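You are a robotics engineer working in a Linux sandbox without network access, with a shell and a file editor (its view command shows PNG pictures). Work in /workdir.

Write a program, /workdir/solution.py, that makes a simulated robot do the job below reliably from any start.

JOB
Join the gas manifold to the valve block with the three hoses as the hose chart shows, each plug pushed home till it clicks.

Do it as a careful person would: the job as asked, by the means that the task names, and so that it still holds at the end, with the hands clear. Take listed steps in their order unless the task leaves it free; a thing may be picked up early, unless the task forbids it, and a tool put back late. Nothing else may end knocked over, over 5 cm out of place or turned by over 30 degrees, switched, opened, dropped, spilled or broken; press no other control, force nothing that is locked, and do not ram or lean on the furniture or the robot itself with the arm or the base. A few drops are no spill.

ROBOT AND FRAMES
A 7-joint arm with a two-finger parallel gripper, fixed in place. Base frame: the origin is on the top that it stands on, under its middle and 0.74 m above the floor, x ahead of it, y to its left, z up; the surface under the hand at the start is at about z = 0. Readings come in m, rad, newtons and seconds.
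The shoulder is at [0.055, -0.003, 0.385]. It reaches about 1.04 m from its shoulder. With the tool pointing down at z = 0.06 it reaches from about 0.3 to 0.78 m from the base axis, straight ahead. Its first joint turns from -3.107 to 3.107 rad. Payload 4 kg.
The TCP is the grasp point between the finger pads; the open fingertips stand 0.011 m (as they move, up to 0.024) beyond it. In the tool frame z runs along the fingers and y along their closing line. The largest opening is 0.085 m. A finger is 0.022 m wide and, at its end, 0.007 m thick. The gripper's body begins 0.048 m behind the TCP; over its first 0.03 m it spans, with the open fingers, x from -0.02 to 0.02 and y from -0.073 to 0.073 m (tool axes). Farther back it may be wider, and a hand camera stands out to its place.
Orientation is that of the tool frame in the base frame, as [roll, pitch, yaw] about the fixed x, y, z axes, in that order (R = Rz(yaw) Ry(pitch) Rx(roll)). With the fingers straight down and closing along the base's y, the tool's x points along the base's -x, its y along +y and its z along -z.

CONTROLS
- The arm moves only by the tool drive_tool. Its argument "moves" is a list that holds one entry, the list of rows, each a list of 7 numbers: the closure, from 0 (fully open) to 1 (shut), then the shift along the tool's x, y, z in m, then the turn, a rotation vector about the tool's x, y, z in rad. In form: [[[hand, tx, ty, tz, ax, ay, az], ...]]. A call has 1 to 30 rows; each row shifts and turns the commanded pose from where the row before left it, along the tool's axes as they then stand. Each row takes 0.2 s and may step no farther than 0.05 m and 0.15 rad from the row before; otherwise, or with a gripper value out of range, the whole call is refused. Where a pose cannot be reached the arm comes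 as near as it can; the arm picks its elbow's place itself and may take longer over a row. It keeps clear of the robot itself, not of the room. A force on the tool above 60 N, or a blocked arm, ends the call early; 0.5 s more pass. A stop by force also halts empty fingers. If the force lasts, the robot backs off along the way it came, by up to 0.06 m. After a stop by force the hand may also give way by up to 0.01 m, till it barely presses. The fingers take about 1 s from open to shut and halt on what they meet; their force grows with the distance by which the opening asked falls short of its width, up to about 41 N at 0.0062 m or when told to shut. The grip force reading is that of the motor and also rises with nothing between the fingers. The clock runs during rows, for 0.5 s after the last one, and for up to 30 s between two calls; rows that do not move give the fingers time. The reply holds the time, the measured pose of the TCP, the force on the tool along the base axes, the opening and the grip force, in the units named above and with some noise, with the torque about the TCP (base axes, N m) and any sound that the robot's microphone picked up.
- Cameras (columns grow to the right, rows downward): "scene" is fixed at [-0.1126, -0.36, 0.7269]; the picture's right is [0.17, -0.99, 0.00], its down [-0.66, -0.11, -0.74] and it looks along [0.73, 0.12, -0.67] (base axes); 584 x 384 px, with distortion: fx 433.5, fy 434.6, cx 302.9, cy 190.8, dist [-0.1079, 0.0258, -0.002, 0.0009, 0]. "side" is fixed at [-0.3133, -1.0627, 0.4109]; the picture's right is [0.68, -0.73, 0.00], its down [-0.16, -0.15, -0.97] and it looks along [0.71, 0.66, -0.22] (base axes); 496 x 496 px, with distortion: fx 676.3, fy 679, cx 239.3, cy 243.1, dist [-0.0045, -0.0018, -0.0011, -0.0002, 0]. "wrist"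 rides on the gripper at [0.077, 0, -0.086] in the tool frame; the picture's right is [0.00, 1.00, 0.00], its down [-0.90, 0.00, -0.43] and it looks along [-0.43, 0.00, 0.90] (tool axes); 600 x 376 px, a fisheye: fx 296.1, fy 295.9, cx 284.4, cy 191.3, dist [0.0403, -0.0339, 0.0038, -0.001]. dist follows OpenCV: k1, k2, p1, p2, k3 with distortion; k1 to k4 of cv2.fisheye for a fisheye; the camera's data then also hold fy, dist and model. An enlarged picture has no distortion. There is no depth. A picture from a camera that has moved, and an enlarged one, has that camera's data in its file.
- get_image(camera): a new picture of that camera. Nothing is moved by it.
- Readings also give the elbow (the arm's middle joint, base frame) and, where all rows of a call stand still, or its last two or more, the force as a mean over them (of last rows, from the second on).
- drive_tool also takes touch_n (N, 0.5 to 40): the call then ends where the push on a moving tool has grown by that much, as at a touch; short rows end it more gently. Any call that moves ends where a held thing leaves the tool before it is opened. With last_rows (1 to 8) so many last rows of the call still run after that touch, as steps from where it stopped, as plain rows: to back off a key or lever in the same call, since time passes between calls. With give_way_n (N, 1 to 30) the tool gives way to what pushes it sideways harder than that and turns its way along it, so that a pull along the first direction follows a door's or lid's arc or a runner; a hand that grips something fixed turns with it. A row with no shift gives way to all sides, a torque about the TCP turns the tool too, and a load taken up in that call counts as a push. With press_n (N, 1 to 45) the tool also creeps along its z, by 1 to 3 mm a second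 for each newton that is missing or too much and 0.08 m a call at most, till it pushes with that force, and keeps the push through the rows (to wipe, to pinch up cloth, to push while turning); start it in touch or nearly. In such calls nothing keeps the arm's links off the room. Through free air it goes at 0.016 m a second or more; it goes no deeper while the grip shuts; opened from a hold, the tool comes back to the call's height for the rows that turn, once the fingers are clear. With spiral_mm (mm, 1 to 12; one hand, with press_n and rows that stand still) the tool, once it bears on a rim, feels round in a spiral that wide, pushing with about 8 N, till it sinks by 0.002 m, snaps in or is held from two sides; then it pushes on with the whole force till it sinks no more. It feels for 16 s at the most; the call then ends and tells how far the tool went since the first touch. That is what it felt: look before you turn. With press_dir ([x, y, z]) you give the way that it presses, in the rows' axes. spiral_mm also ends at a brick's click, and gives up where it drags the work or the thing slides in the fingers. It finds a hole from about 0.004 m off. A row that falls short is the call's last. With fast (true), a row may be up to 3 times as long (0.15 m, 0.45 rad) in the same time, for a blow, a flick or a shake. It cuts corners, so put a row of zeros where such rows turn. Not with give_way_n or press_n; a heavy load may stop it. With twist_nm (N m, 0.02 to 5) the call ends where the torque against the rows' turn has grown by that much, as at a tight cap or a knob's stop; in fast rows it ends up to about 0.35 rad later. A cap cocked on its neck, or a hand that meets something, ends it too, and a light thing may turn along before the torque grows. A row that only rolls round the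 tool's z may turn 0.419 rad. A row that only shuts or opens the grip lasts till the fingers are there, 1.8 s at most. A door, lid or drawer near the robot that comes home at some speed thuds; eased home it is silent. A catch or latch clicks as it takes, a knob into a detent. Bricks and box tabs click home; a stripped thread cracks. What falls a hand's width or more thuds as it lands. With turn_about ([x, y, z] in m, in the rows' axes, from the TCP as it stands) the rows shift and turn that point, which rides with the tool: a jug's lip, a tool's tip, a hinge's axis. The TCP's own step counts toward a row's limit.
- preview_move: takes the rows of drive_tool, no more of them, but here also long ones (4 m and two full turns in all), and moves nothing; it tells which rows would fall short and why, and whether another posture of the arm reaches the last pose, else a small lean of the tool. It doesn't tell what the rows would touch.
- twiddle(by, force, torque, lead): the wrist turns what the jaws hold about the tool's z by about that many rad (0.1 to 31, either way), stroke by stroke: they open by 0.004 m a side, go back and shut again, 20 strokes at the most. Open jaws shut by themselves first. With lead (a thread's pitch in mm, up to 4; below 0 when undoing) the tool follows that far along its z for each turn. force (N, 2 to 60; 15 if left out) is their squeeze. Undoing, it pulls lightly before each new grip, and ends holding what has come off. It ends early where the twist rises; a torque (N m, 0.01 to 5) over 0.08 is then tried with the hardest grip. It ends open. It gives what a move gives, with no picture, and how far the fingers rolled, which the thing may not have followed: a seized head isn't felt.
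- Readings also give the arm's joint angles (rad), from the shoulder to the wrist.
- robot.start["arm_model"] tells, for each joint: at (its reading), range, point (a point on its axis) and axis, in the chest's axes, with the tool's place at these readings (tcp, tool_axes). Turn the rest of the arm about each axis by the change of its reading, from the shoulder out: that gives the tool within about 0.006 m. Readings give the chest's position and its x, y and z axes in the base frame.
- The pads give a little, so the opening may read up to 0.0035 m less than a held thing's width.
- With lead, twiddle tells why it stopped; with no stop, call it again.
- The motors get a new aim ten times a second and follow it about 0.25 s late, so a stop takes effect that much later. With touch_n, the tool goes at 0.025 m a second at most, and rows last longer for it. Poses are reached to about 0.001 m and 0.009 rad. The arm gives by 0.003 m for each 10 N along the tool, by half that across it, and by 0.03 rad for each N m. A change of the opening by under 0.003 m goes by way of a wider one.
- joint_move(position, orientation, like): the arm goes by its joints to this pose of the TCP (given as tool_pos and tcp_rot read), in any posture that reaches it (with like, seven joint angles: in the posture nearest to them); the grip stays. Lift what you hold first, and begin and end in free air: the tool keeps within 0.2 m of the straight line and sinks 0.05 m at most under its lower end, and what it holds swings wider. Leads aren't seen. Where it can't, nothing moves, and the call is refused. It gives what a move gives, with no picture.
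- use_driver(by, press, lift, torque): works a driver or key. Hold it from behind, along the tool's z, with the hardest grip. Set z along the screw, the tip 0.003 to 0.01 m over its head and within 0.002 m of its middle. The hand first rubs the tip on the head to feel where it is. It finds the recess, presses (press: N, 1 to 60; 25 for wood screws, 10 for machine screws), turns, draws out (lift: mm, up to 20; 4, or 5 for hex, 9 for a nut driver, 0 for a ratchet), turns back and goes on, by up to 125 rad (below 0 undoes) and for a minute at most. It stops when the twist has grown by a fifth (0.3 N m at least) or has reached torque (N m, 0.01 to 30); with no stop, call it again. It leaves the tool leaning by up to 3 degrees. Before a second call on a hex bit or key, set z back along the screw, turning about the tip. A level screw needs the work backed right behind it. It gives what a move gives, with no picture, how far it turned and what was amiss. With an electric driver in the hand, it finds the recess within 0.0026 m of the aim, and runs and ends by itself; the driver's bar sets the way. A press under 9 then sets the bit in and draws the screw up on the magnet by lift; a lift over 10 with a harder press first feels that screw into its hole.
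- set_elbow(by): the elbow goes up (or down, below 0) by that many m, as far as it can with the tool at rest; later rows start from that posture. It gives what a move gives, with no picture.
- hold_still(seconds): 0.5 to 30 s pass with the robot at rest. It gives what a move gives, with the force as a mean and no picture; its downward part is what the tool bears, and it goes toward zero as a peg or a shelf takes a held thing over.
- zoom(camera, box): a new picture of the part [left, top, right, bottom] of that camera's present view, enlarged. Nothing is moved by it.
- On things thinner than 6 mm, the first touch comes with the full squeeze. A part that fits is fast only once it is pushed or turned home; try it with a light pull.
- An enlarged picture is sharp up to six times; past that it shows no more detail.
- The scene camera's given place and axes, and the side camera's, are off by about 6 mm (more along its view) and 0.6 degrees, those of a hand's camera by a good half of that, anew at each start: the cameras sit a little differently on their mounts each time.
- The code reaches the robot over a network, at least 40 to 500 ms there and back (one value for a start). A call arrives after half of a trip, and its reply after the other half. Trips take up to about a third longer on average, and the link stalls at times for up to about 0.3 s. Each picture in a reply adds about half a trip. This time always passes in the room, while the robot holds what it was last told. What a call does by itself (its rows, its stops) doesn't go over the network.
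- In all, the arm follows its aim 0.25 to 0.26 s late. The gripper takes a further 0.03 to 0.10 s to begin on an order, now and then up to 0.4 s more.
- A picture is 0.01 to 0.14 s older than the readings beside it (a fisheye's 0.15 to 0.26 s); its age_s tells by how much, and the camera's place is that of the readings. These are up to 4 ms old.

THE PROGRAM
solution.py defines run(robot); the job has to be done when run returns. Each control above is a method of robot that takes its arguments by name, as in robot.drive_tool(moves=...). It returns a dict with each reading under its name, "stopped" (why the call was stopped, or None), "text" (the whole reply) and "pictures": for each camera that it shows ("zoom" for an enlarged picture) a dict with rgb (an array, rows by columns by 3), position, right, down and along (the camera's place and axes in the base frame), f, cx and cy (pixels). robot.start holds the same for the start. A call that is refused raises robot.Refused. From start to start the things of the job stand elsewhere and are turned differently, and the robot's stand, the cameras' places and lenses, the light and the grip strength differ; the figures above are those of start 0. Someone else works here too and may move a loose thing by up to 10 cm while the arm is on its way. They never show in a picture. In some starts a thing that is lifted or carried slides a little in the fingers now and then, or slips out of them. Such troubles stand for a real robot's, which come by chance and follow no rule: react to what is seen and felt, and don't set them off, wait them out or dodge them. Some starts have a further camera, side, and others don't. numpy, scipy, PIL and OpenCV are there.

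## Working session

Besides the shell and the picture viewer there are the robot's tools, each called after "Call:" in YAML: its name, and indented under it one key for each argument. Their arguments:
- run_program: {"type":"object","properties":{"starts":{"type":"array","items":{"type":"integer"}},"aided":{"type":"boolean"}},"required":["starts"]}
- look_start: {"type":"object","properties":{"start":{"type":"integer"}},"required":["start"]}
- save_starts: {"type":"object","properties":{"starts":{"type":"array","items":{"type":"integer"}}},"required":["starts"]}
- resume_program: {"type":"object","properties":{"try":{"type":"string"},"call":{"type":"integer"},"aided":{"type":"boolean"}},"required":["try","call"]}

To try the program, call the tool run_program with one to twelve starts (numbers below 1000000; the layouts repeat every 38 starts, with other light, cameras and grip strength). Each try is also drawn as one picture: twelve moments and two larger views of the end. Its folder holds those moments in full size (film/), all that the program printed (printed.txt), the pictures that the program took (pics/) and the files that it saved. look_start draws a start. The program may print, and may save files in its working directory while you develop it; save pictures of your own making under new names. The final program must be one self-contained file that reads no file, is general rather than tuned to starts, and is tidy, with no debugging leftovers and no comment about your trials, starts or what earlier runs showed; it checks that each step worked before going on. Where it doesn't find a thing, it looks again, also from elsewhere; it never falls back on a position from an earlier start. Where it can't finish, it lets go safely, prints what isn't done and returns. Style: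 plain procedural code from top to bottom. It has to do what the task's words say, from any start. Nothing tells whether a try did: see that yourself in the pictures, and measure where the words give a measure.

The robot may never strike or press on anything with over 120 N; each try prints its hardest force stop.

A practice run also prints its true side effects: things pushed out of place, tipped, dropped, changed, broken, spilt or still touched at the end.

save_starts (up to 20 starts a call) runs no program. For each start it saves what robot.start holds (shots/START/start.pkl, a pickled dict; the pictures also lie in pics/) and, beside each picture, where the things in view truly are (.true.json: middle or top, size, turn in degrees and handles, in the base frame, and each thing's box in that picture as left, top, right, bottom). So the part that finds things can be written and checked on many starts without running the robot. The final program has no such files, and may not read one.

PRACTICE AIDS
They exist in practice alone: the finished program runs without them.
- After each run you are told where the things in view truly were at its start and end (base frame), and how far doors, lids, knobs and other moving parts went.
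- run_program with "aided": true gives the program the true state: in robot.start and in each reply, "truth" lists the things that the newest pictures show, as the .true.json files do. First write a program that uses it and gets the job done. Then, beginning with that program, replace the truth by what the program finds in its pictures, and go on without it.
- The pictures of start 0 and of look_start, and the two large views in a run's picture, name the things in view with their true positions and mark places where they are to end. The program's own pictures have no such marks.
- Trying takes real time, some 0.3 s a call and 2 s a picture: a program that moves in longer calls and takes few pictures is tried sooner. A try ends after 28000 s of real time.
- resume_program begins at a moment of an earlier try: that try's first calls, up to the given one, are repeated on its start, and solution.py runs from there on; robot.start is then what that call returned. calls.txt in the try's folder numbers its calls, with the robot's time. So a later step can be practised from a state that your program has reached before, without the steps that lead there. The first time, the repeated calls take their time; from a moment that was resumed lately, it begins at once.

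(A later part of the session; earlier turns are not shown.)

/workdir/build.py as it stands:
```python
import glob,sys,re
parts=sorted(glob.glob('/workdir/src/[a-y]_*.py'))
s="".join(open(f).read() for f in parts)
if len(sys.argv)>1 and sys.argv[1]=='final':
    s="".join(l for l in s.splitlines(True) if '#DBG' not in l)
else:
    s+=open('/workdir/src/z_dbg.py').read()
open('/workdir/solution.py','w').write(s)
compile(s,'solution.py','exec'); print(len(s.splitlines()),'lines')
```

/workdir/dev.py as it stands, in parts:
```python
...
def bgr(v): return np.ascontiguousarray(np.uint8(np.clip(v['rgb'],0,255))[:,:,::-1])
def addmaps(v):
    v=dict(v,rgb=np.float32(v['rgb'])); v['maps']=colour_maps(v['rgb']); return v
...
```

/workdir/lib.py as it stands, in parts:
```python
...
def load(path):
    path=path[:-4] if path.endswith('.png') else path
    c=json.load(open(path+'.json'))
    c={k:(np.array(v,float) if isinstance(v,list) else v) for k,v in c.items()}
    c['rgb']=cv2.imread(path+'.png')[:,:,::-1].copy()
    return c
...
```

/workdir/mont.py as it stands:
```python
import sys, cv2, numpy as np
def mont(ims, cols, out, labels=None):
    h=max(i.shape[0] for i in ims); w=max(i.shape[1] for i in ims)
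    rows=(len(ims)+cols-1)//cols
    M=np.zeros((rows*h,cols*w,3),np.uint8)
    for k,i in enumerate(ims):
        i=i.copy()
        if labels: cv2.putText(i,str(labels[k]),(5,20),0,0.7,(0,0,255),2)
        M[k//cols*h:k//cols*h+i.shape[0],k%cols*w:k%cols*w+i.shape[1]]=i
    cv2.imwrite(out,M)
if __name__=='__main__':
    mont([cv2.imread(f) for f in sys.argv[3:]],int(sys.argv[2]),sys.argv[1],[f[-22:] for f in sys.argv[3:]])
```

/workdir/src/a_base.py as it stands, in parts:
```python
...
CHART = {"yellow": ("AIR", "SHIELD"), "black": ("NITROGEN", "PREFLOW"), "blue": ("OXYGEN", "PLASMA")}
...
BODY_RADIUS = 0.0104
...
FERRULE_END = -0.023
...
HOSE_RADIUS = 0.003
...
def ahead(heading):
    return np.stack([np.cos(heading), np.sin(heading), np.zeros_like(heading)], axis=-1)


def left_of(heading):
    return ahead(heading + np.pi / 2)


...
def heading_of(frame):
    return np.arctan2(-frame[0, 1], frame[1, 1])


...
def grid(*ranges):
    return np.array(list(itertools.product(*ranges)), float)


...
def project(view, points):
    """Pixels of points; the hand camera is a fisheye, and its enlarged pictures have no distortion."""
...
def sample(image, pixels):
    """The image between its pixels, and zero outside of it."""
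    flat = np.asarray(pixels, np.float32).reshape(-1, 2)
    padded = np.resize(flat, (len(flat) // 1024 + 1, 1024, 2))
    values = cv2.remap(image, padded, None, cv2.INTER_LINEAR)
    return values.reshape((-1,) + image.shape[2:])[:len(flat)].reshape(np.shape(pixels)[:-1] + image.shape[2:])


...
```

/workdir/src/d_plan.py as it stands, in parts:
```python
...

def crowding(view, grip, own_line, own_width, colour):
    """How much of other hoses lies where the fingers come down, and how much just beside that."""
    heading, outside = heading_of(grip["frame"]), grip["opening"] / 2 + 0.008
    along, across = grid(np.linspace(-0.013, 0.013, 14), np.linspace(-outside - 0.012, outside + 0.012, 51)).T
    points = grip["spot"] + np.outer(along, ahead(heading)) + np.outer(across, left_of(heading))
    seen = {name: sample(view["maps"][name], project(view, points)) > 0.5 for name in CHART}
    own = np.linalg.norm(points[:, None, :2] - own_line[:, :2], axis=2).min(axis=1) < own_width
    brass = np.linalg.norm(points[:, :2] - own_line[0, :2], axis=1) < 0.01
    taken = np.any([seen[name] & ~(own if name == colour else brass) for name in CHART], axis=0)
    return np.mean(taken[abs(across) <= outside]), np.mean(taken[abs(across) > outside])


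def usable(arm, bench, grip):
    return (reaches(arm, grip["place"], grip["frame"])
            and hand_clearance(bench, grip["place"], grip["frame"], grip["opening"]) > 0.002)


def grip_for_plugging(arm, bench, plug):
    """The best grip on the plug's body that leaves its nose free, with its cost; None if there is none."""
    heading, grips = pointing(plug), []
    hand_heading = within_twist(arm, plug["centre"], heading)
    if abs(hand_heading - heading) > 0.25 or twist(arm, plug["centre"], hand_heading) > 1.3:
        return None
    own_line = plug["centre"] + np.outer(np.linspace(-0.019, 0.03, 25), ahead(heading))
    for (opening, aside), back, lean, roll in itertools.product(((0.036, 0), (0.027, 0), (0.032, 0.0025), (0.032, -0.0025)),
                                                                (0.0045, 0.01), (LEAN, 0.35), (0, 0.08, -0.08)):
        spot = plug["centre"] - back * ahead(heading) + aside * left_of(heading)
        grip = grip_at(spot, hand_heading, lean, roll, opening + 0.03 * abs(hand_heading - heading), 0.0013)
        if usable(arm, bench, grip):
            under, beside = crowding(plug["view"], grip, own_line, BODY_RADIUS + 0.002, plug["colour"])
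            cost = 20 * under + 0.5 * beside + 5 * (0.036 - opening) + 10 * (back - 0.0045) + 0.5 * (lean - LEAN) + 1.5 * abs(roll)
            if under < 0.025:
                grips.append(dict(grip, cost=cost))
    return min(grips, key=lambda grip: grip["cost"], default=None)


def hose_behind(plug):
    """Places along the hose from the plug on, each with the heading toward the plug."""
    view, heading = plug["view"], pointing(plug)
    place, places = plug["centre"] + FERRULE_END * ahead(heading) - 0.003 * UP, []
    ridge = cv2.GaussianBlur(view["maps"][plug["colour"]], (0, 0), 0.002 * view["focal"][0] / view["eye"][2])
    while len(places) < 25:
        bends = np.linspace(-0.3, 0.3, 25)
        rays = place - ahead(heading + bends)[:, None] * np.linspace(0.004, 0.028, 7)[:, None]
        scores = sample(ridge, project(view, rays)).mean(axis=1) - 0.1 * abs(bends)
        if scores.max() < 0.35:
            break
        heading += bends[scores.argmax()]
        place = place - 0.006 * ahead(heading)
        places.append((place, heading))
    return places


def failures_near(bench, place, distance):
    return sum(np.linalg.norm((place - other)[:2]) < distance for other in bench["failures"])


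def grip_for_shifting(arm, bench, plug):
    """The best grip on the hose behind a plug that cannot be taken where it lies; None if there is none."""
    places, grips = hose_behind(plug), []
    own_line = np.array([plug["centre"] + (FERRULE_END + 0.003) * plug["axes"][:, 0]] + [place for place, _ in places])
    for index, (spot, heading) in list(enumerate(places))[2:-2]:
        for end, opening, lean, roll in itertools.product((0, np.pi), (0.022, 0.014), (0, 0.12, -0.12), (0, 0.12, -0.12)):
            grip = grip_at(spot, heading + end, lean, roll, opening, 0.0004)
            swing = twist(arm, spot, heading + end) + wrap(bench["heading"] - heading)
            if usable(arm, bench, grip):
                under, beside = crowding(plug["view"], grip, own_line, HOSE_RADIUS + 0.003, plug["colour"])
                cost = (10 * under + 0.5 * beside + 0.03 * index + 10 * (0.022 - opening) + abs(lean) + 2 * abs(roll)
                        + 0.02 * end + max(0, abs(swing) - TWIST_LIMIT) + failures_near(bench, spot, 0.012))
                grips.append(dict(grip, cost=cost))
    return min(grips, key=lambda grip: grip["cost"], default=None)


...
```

```bash
cd /workdir && cat > t9.py <<'EOF'
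from dev import *
ims=[]
for s in (4,33,18,24):
    blocks,mount,T,views=pickle.load(open(f'runs/009_start{s}/data.pkl','rb'))
    for v in (views[1],views[2],views[3]):
        v=addmaps(v); m=v['maps']
        ims+=[cv2.resize(i,(400,400),interpolation=cv2.INTER_AREA) for i in (bgr(v),np.uint8(255*np.dstack([m['blue'],m['yellow'],m['black']])))]
mont(ims,6,'v/a.png')
EOF
python3 t9.py
```

```text
(no output)
```

View /workdir/v/a.png

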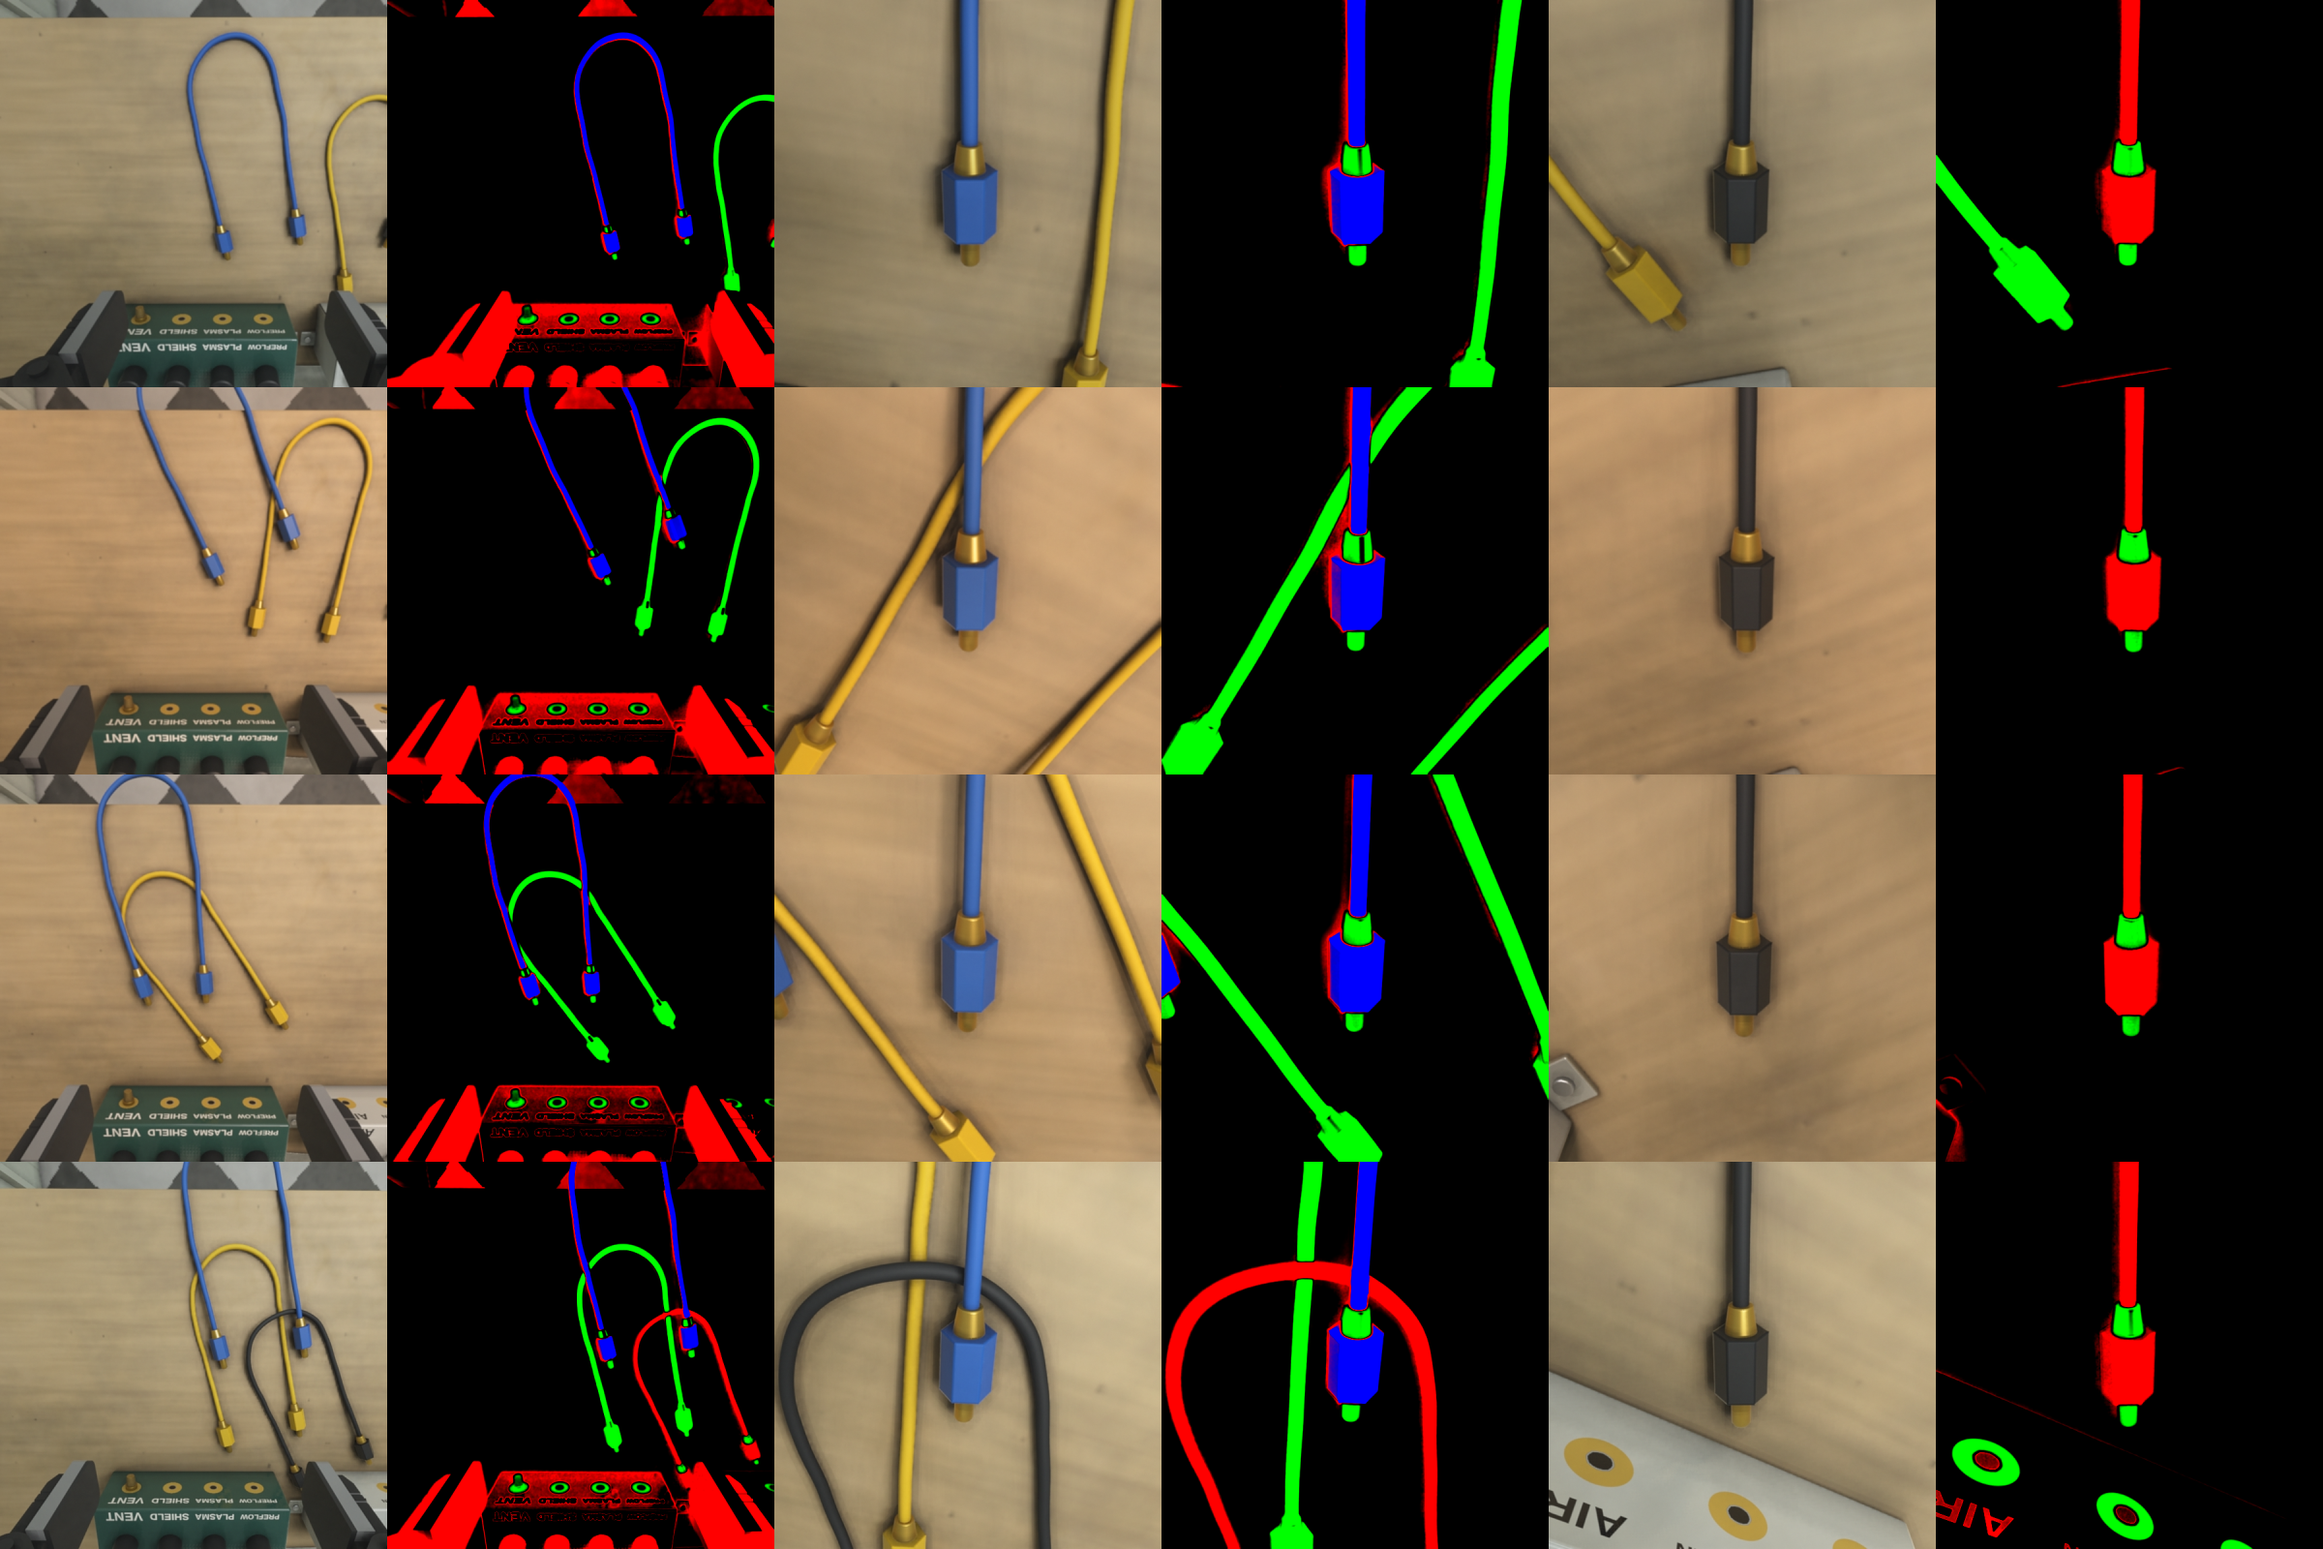

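```bash
cd /workdir && python3 - <<'EOF'
s=open('src/d_plan.py').read()
a=s.index('def hose_behind'); b=s.index('def failures_near'); hose=s[a:b]; s=s[:a]+s[b:]
a=s.index('def crowding'); b=s.index('def usable')
s=s[:a]+hose+'''def in_the_way(plug):
    """Where the plug's view shows hoses and plugs other than this end of this hose."""
    view, centre, nose = plug["view"], plug["centre"], plug["axes"][:, 0]
    scale = view["focal"][0] / ((centre - view["eye"]) @ view["axes"][:, 2])
    masks = {colour: np.uint8(view["maps"][colour] > 0.5) for colour in CHART}
    for colour, line, radius in ((plug["colour"], centre + np.outer((-0.008, 0.008), nose), 0.012),
                                 (plug["colour"], [centre] + [place for place, _ in hose_behind(plug)], 0.0045),
                                 ("yellow", centre + np.outer((-0.02, -0.016), nose), 0.007),
                                 ("yellow", centre + np.outer((0.016, 0.024), nose), 0.0055)):
        cv2.polylines(masks[colour], [np.int32(project(view, line))], False, 0, int(2 * radius * scale))
    disc = cv2.getStructuringElement(cv2.MORPH_ELLIPSE, (int(0.002 * scale) * 2 + 1,) * 2)
    return np.float32(np.max([cv2.morphologyEx(mask, cv2.MORPH_OPEN, disc) for mask in masks.values()], axis=0))


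def crowding(view, mask, grip):
    """How much of a mask lies where the fingers come down, and how much just beside that."""
    heading, outside = heading_of(grip["frame"]), grip["opening"] / 2 + 0.008
    along, across = grid(np.linspace(-0.013, 0.013, 14), np.linspace(-outside - 0.012, outside + 0.012, 51)).T
    taken = sample(mask, project(view, grip["spot"] + np.outer(along, ahead(heading)) + np.outer(across, left_of(heading))))
    return taken[abs(across) <= outside].mean(), taken[abs(across) > outside].mean()


'''+s[b:]
s=s.replace('''    own_line = plug["centre"] + np.outer(np.linspace(-0.019, 0.03, 25), ahead(heading))
''','''    mask = in_the_way(plug)
''').replace('crowding(plug["view"], grip, own_line, BODY_RADIUS + 0.002, plug["colour"])','crowding(plug["view"], mask, grip)')
s=s.replace('''    places, grips = hose_behind(plug), []
    own_line = np.array([plug["centre"] + (FERRULE_END + 0.003) * plug["axes"][:, 0]] + [place for place, _ in places])
    for index, (spot, heading) in list(enumerate(places))[2:-2]:''','''    mask, grips = in_the_way(plug), []
    for index, (spot, heading) in list(enumerate(hose_behind(plug)))[2:-2]:''').replace('crowding(plug["view"], grip, own_line, HOSE_RADIUS + 0.003, plug["colour"])','crowding(plug["view"], mask, grip)')
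open('src/d_plan.py','w').write(s)
EOF
python3 t8.py | grep '|'; python3 build.py
```

```text
4 yel l1.00 AIR 1.75 0.0| yel l1.00 SHI 2.20 0.0| bla l0.97 PRE 2.00 0.08| bla l0.96 NIT 1.95 0.0| blu l0.92 PLA 0.74 0.24| blu l0.99 OXY 2.64 0.0| 0.3
13 yel l1.00 SHI 1.82 0.0| yel l1.00 AIR 0.40 0.0| bla l0.99 NIT 0.71 0.0| bla l0.97 PRE 1.97 0.0| blu l1.00 OXY 2.15 0.0| blu l1.00 PLA 2.05 0.2| 0.3
24 yel l1.00 SHI 1.92 0.0| yel l1.00 AIR 3.49 0.11| bla l0.95 NIT 2.34 0.0| bla l0.52 PRE 5.02 9.0| blu l1.00 OXY 3.84 9.0| blu l0.89 PLA 4.87 9.0| 0.3
33 yel l1.00 SHI 3.04 0.0| yel l1.00 AIR 1.73 0.0| bla l0.95 PRE 1.99 0.0| bla l0.96 NIT 1.80 0.0| blu l1.00 OXY 5.11 9.0| blu l0.86 PLA 0.81 0.14| 0.3
7 yel l1.00 SHI 0.74 0.01| yel l1.00 AIR 0.53 0.0| bla l0.95 PRE 2.00 0.0| bla l1.00 NIT 0.65 0.0| blu l1.00 PLA 4.82 9.0| blu l1.00 OXY 2.11 0.0| 0.2
18 yel l1.00 AIR 1.70 0.0| yel l0.99 SHI 1.15 0.0| bla l0.98 NIT 1.32 0.12| blu l1.00 OXY 0.98 0.0| blu l0.96 PLA 6.06 9.0| 0.2
26 yel l1.00 SHI 1.67 0.0| yel l1.00 AIR 0.41 0.0| bla l0.93 PRE 1.93 0.0| bla l0.81 NIT 1.83 0.0| blu l1.00 OXY 2.24 0.0| blu l1.00 PLA 3.71 9.0| 0.2
31 yel l1.00 AIR 0.80 0.0| yel l1.00 SHI 3.11 0.0| bla l1.00 NIT 3.01 0.0| bla l0.98 PRE 3.72 9.0| blu l0.99 OXY 2.31 0.0| blu l1.00 PLA 3.66 9.0| 0.2
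1107 lines
```

Call:
run_program:
  starts: [0,13,24,26]

```text
start 0: the program ran to its end; ended at 517 s after 293 calls; force stops 0; side effects: none; picture: runs/010_start0/film.png
truly, at the start (base frame, m): blue hose middle [0.746, -0.274, 0.004]; blue plug middle [0.703, -0.136, 0.009], turned -3.0 degrees; blue plug middle [0.803, -0.141, 0.009], turned -3.0 degrees; black hose middle [0.323, -0.304, 0.004]; black plug middle [0.278, -0.167, 0.009], turned -2.0 degrees; black plug middle [0.378, -0.171, 0.009], turned -2.0 degrees; yellow hose middle [0.481, -0.294, 0.004]; yellow plug middle [0.487, -0.15, 0.009], turned -23.0 degrees; yellow plug middle [0.579, -0.188, 0.009], turned -23.0 degrees
truly, at the end (base frame, m): blue hose middle [0.48, -0.207, 0.023]; blue plug middle [0.335, -0.091, 0.045], turned 1.0 degrees; blue plug middle [0.625, -0.092, 0.045], turned -1.0 degrees; black hose middle [0.484, -0.222, 0.025]; black plug middle [0.39, -0.092, 0.045], turned 0.0 degrees; black plug middle [0.57, -0.093, 0.045], turned 0.0 degrees; yellow hose middle [0.563, -0.216, 0.023]; yellow plug middle [0.445, -0.091, 0.045], turned 1.0 degrees; yellow plug middle [0.679, -0.092, 0.045], turned -2.0 degrees; hose chart middle [0.601, 0.127, 0.161], turned -2.0 degrees
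All six plugs are home.
takes 6 failed 0 shifts 2 pushes 6 surveys 8

start 13: the program ran to its end; ended at 481 s after 237 calls; force stops 0; side effects: none; picture: runs/010_start13/film.png
truly, at the start (base frame, m): blue hose middle [0.557, 0.471, 0.004]; blue plug middle [0.469, 0.585, 0.009], turned 17.0 degrees; blue plug middle [0.564, 0.615, 0.009], turned 17.0 degrees; black hose middle [0.375, 0.277, 0.007]; black plug middle [0.228, 0.282, 0.009], turned 70.0 degrees; black plug middle [0.269, 0.366, 0.009], turned 72.0 degrees; yellow hose middle [0.394, 0.385, 0.004]; yellow plug middle [0.29, 0.481, 0.009], turned 27.0 degrees; yellow plug middle [0.376, 0.53, 0.009], turned 28.0 degrees
truly, at the end (base frame, m): blue hose middle [0.381, 0.439, 0.029]; blue plug middle [0.195, 0.42, 0.045], turned 45.0 degrees; blue plug middle [0.4, 0.625, 0.045], turned 44.0 degrees; black hose middle [0.389, 0.43, 0.022]; black plug middle [0.234, 0.459, 0.045], turned 45.0 degrees; black plug middle [0.361, 0.586, 0.044], turned 43.0 degrees; yellow hose middle [0.444, 0.492, 0.022]; yellow plug middle [0.273, 0.498, 0.045], turned 45.0 degrees; yellow plug middle [0.439, 0.664, 0.045], turned 43.0 degrees; hose chart middle [0.201, 0.745, 0.161], turned 42.0 degrees
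All six plugs are home.
takes 6 failed 0 shifts 1 pushes 6 surveys 7

start 24: the program ran to its end; ended at 604 s after 409 calls; force stops 0; side effects: none; picture: runs/010_start24/film.png
truly, at the start (base frame, m): blue hose middle [0.7, -0.147, 0.005]; blue plug middle [0.616, -0.023, 0.01], turned 19.0 degrees; blue plug middle [0.718, -0.009, 0.01], turned 17.0 degrees; black hose middle [0.614, 0.033, 0.006]; black plug middle [0.509, 0.131, 0.009], turned 27.0 degrees; black plug middle [0.597, 0.177, 0.009], turned 26.0 degrees; yellow hose middle [0.693, -0.033, 0.004]; yellow plug middle [0.61, 0.086, 0.009], turned 16.0 degrees; yellow plug middle [0.707, 0.11, 0.009], turned 15.0 degrees
truly, at the end (base frame, m): blue hose middle [0.58, 0.041, 0.029]; blue plug middle [0.435, 0.159, 0.045], turned 1.0 degrees; blue plug middle [0.725, 0.158, 0.045], turned -1.0 degrees; black hose middle [0.563, 0.043, 0.016]; black plug middle [0.49, 0.159, 0.045], turned 0.0 degrees; black plug middle [0.6, 0.193, 0.009], turned 5.0 degrees; yellow hose middle [0.664, 0.034, 0.022]; yellow plug middle [0.545, 0.159, 0.045], turned 1.0 degrees; yellow plug middle [0.78, 0.158, 0.045], turned -1.0 degrees; hose chart middle [0.614, 0.408, 0.161], turned 1.0 degrees
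Not done: black hose to PREFLOW.
takes 5 failed 0 shifts 2 pushes 5 surveys 10

start 26: the program ran to its end; ended at 432 s after 228 calls; force stops 0; side effects: none; picture: runs/010_start26/film.png
truly, at the start (base frame, m): blue hose middle [0.726, -0.282, 0.004]; blue plug middle [0.684, -0.144, 0.009], turned -3.0 degrees; blue plug middle [0.784, -0.149, 0.009], turned -3.0 degrees; black hose middle [0.42, -0.234, 0.007]; black plug middle [0.303, -0.163, 0.009], turned 36.0 degrees; black plug middle [0.368, -0.096, 0.009], turned 39.0 degrees; yellow hose middle [0.466, -0.209, 0.004]; yellow plug middle [0.468, -0.064, 0.009], turned -22.0 degrees; yellow plug middle [0.56, -0.101, 0.009], turned -18.0 degrees; hose chart middle [0.56, 0.207, 0.161], turned 1.0 degrees
truly, at the end (base frame, m): blue hose middle [0.48, -0.159, 0.031]; blue plug middle [0.335, -0.041, 0.045], turned 1.0 degrees; blue plug middle [0.624, -0.042, 0.045], turned -2.0 degrees; black hose middle [0.478, -0.17, 0.026]; black plug middle [0.39, -0.041, 0.045], turned 0.0 degrees; black plug middle [0.57, -0.042, 0.046], turned 0.0 degrees; yellow hose middle [0.562, -0.166, 0.022]; yellow plug middle [0.445, -0.041, 0.045], turned 0.0 degrees; yellow plug middle [0.68, -0.042, 0.045], turned -1.0 degrees; hose chart middle [0.56, 0.207, 0.161], turned 1.0 degrees
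All six plugs are home.
takes 6 failed 0 shifts 1 pushes 6 surveys 7
```

```bash
cd /workdir && cat runs/010_start0/log.txt | cut -c1-210; echo; grep -v -E "hover|hand|push" runs/010_start24/log.txt | cut -c1-210; python3 mont.py v/a.png 3 runs/010_start0/s0*.jpg; python3 mont.py v/b.png 3 runs/010_start24/s0*.jpg
```

```text
cal [-0.7  4.4 -2.3] [ 0.25  0.04 -0.05] 0.38
36 survey 1 (2 views) yel(0.07 0.11) l1.00 c1.7 yel(-0.02 0.07) l1.00 c0.5 bla(-0.23 0.09) l1.00 c1.8 bla(-0.13 0.09) l0.92 c1.7 blu(0.29 0.06) l1.00 c3.7 blu(0.19 0.06) l0.52 c2.2
40 close yellow uv(-0.021 0.072) h-23 fit 0.66 #1
40 take yellow to AIR cost 0.00 open 0.036 yellow uv(-0.021 0.072) h-23 fit 0.66 #2
46 hover yellow uv(-0.020 0.071) h-23 fit 0.68 #3
62 hand yellow uv(-0.061 0.059) h0 fit 0.67 d(0.4 -0.8 -0.1) r(0 1 0) gap 0.0210 #4
72 push AIR clicked True left -0.6: stopped in row 5: it sank and bears again, or is held from two sides; the commanded pose is now the measured one
84 survey 2 (2 views) yel(0.08 0.10) l1.00 c1.1 bla(-0.23 0.09) l1.00 c1.8 bla(-0.13 0.09) l0.90 c1.4 blu(0.29 0.06) l1.00 c3.8 blu(0.19 0.06) l0.52 c2.2
88 close yellow uv(0.079 0.103) h-29 fit 0.66 #5
88 take yellow to SHIELD cost 0.00 open 0.036 yellow uv(0.079 0.103) h-29 fit 0.66 #6
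95 hover yellow uv(0.080 0.103) h-29 fit 0.69 #7
118 hand yellow uv(0.171 0.058) h0 fit 0.68 d(0.5 -0.8 0.8) r(1 0 0) gap 0.0208 #8
127 push SHIELD clicked True left -0.1: stopped in row 5: it sank and bears again, or is held from two sides; the commanded pose is now the measured one
154 survey 3 (6 views) bla(-0.23 0.09) l0.99 c1.8 bla(-0.13 0.09) l1.00 c0.7 blu(0.19 0.06) l0.98 c2.4 blu(0.29 0.06) l1.00 c3.7
159 close black uv(-0.130 0.093) h-2 fit 0.66 #9
159 take black to PREFLOW cost 0.00 open 0.036 black uv(-0.130 0.093) h-2 fit 0.66 #10
165 hover black uv(-0.130 0.091) h-2 fit 0.72 #11
192 hand black uv(0.064 0.057) h0 fit 0.65 d(1.5 -0.6 -0.3) r(-1 -1 0) gap 0.0209 #12
202 push PREFLOW clicked True left -1.2: stopped in row 5: it sank and bears again, or is held from two sides; the commanded pose is now the measured one
214 survey 4 (2 views) bla(-0.21 0.09) l0.92 c0.0 blu(0.29 0.06) l1.00 c3.7 blu(0.19 0.06) l0.59 c1.4
218 close black uv(-0.211 0.091) h50 fit 0.68 #13
218 take black to NITROGEN cost 0.00 open 0.036 black uv(-0.211 0.091) h50 fit 0.68 #14
224 hover black uv(-0.212 0.090) h50 fit 0.74 #15
244 hand black uv(-0.117 0.057) h0 fit 0.68 d(1.7 -0.8 -0.7) r(-1 -5 1) gap 0.0208 #16
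256 push NITROGEN clicked True left -0.2: stopped in row 5: it sank and bears again, or is held from two sides; the commanded pose is now the measured one
267 survey 5 (2 views) blu(0.29 0.06) l1.00 c3.7 blu(0.19 0.06) l0.52 c1.3
271 close blue uv(0.196 0.058) h-3 fit 0.68 #17
271 take blue to OXYGEN cost 0.15 open 0.032 blue uv(0.196 0.058) h-3 fit 0.68 #18
277 hover blue uv(0.196 0.058) h-3 fit 0.70 #19
310 hand blue uv(-0.175 0.058) h1 fit 0.70 d(0.4 -0.8 0.4) r(1 1 1) gap 0.0211 #20
320 push OXYGEN clicked True left -0.4: stopped in row 5: it sank and bears again, or is held from two sides; the commanded pose is now the measured one
348 survey 6 (6 views) blu(0.15 0.11) l0.46 c3.0
353 close blue uv(0.147 0.107) h-59 fit 0.52 #21
353 shift cost 0.15 blue uv(0.147 0.107) h-59 fit 0.52 #22
394 survey 7 (2 views) blu(0.05 0.07) l0.86 c3.0
398 close blue uv(0.045 0.072) h-11 fit 0.61 #23
398 shift cost 0.24 blue uv(0.045 0.072) h-11 fit 0.61 #24
438 survey 8 (2 views) blu(0.12 0.09) l1.00 c0.0
442 close blue uv(0.117 0.091) h-42 fit 0.66 #25
442 take blue to PLASMA cost 0.00 open 0.036 blue uv(0.117 0.091) h-42 fit 0.66 #26
449 hover blue uv(0.118 0.091) h-42 fit 0.70 #27
466 hand blue uv(0.118 0.057) h-0 fit 0.70 d(-1.2 -0.9 0.7) r(4 -3 -0) gap 0.0209 #28
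478 push PLASMA clicked True left -0.3: stopped in row 5: it sank and bears again, or is held from two sides; the commanded pose is now the measured one
487 port tint 1.00 out 0.3 blue uv(-0.172 0.013) h1 fit 0.62 #29
492 port tint 1.00 out 0.5 black uv(-0.117 0.013) h0 fit 0.66 #30
497 port tint 1.00 out 0.4 yellow uv(-0.062 0.013) h0 fit 0.57 #31
502 port tint 1.00 out 1.6 black uv(0.063 0.015) h0 fit 0.62 #32
507 port tint 1.00 out 0.3 blue uv(0.117 0.013) h-1 fit 0.65 #33
512 port tint 1.00 out 0.7 yellow uv(0.172 0.014) h-2 fit 0.62 #34
517 survey 9 (2 views) 

cal [0.5 0.1 0.4] [-0.06  0.07  0.02] 0.16
43 survey 1 (6 views) yel(0.10 0.06) l1.00 c1.9 yel(0.01 0.09) l1.00 c3.6 bla(-0.10 0.04) l1.00 c0.4 bla(-0.01 -0.01) l0.38 c4.9 blu(0.11 0.18) l0.89 c4.9 blu(0.01 0.20) l0.99 c3.8
47 close black uv(-0.097 0.041) h27 fit 0.67 #1
47 take black to NITROGEN cost 0.00 open 0.036 black uv(-0.097 0.041) h27 fit 0.67 #2
104 survey 2 (6 views) yel(0.10 0.06) l1.00 c1.3 yel(0.01 0.09) l1.00 c5.8 blu(-0.04 0.19) l1.00 c3.8 blu(0.11 0.18) l0.90 c4.9
106 close yellow uv(0.100 0.061) h15 fit 0.66 #5
106 take yellow to SHIELD cost 0.00 open 0.036 yellow uv(0.100 0.061) h15 fit 0.66 #6
164 survey 3 (6 views) yel(0.00 0.09) l1.00 c4.7 blu(-0.04 0.19) l0.99 c3.8 blu(0.13 0.15) l0.95 c0.6
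167 close blue uv(0.126 0.152) h5 fit 0.66 #9
167 take blue to PLASMA cost 0.00 open 0.036 blue uv(0.126 0.152) h5 fit 0.66 #10
228 survey 4 (6 views) yel(-0.01 0.09) l1.00 c0.1 blu(-0.05 0.19) l1.00 c3.0
232 close yellow uv(-0.012 0.090) h21 fit 0.66 #13
232 take yellow to AIR cost 0.12 open 0.036 yellow uv(-0.012 0.090) h21 fit 0.66 #14
291 survey 5 (6 views) blu(-0.07 0.19) l1.00 c3.0
295 close blue uv(-0.066 0.186) h53 fit 0.70 #17
295 shift cost 0.23 blue uv(-0.066 0.186) h53 fit 0.70 #18
345 survey 6 (6 views) blu(0.03 0.13) l1.00 c3.0
348 close blue uv(0.030 0.130) h33 fit 0.68 #19
348 shift cost 0.06 blue uv(0.030 0.130) h33 fit 0.68 #20
403 survey 7 (6 views) blu(0.05 0.05) l0.99 c0.0
406 close blue uv(0.050 0.055) h6 fit 0.67 #21
406 take blue to OXYGEN cost 0.00 open 0.036 blue uv(0.050 0.055) h6 fit 0.67 #22
473 survey 8 (6 views) 
477 port tint 1.00 out 0.5 blue uv(-0.173 0.014) h1 fit 0.62 #25
482 port tint 1.00 out 0.1 black uv(-0.117 0.014) h1 fit 0.64 #26
487 port tint 1.00 out -0.0 yellow uv(-0.062 0.014) h1 fit 0.57 #27
492 port tint 0.58 out -1.7 black uv(0.061 0.011) h1 fit 0.17 #28
496 port tint 1.00 out 0.4 blue uv(0.117 0.013) h-1 fit 0.63 #29
500 port tint 1.00 out 0.2 yellow uv(0.172 0.013) h-1 fit 0.59 #30
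522 survey 9 (6 views) 
526 port tint 1.00 out 0.8 blue uv(-0.172 0.014) h1 fit 0.62 #31
531 port tint 1.00 out 0.2 black uv(-0.117 0.014) h1 fit 0.65 #32
536 port tint 1.00 out 0.1 yellow uv(-0.062 0.014) h1 fit 0.56 #33
540 port tint 0.55 out -1.5 black uv(0.061 0.011) h1 fit 0.17 #34
545 port tint 1.00 out 0.1 blue uv(0.117 0.012) h-1 fit 0.63 #35
550 port tint 1.00 out 0.5 yellow uv(0.172 0.013) h-1 fit 0.60 #36
571 survey 10 (6 views) 
576 port tint 1.00 out 0.6 blue uv(-0.172 0.014) h1 fit 0.62 #37
580 port tint 1.00 out 0.2 black uv(-0.117 0.014) h0 fit 0.65 #38
585 port tint 1.00 out -0.3 yellow uv(-0.062 0.013) h1 fit 0.56 #39
590 port tint 0.55 out -2.0 black uv(0.061 0.010) h2 fit 0.18 #40
594 port tint 1.00 out 0.2 blue uv(0.117 0.013) h-1 fit 0.63 #41
599 port tint 1.00 out 0.1 yellow uv(0.172 0.013) h-1 fit 0.60 #42
604 survey 11 (6 views) 
```

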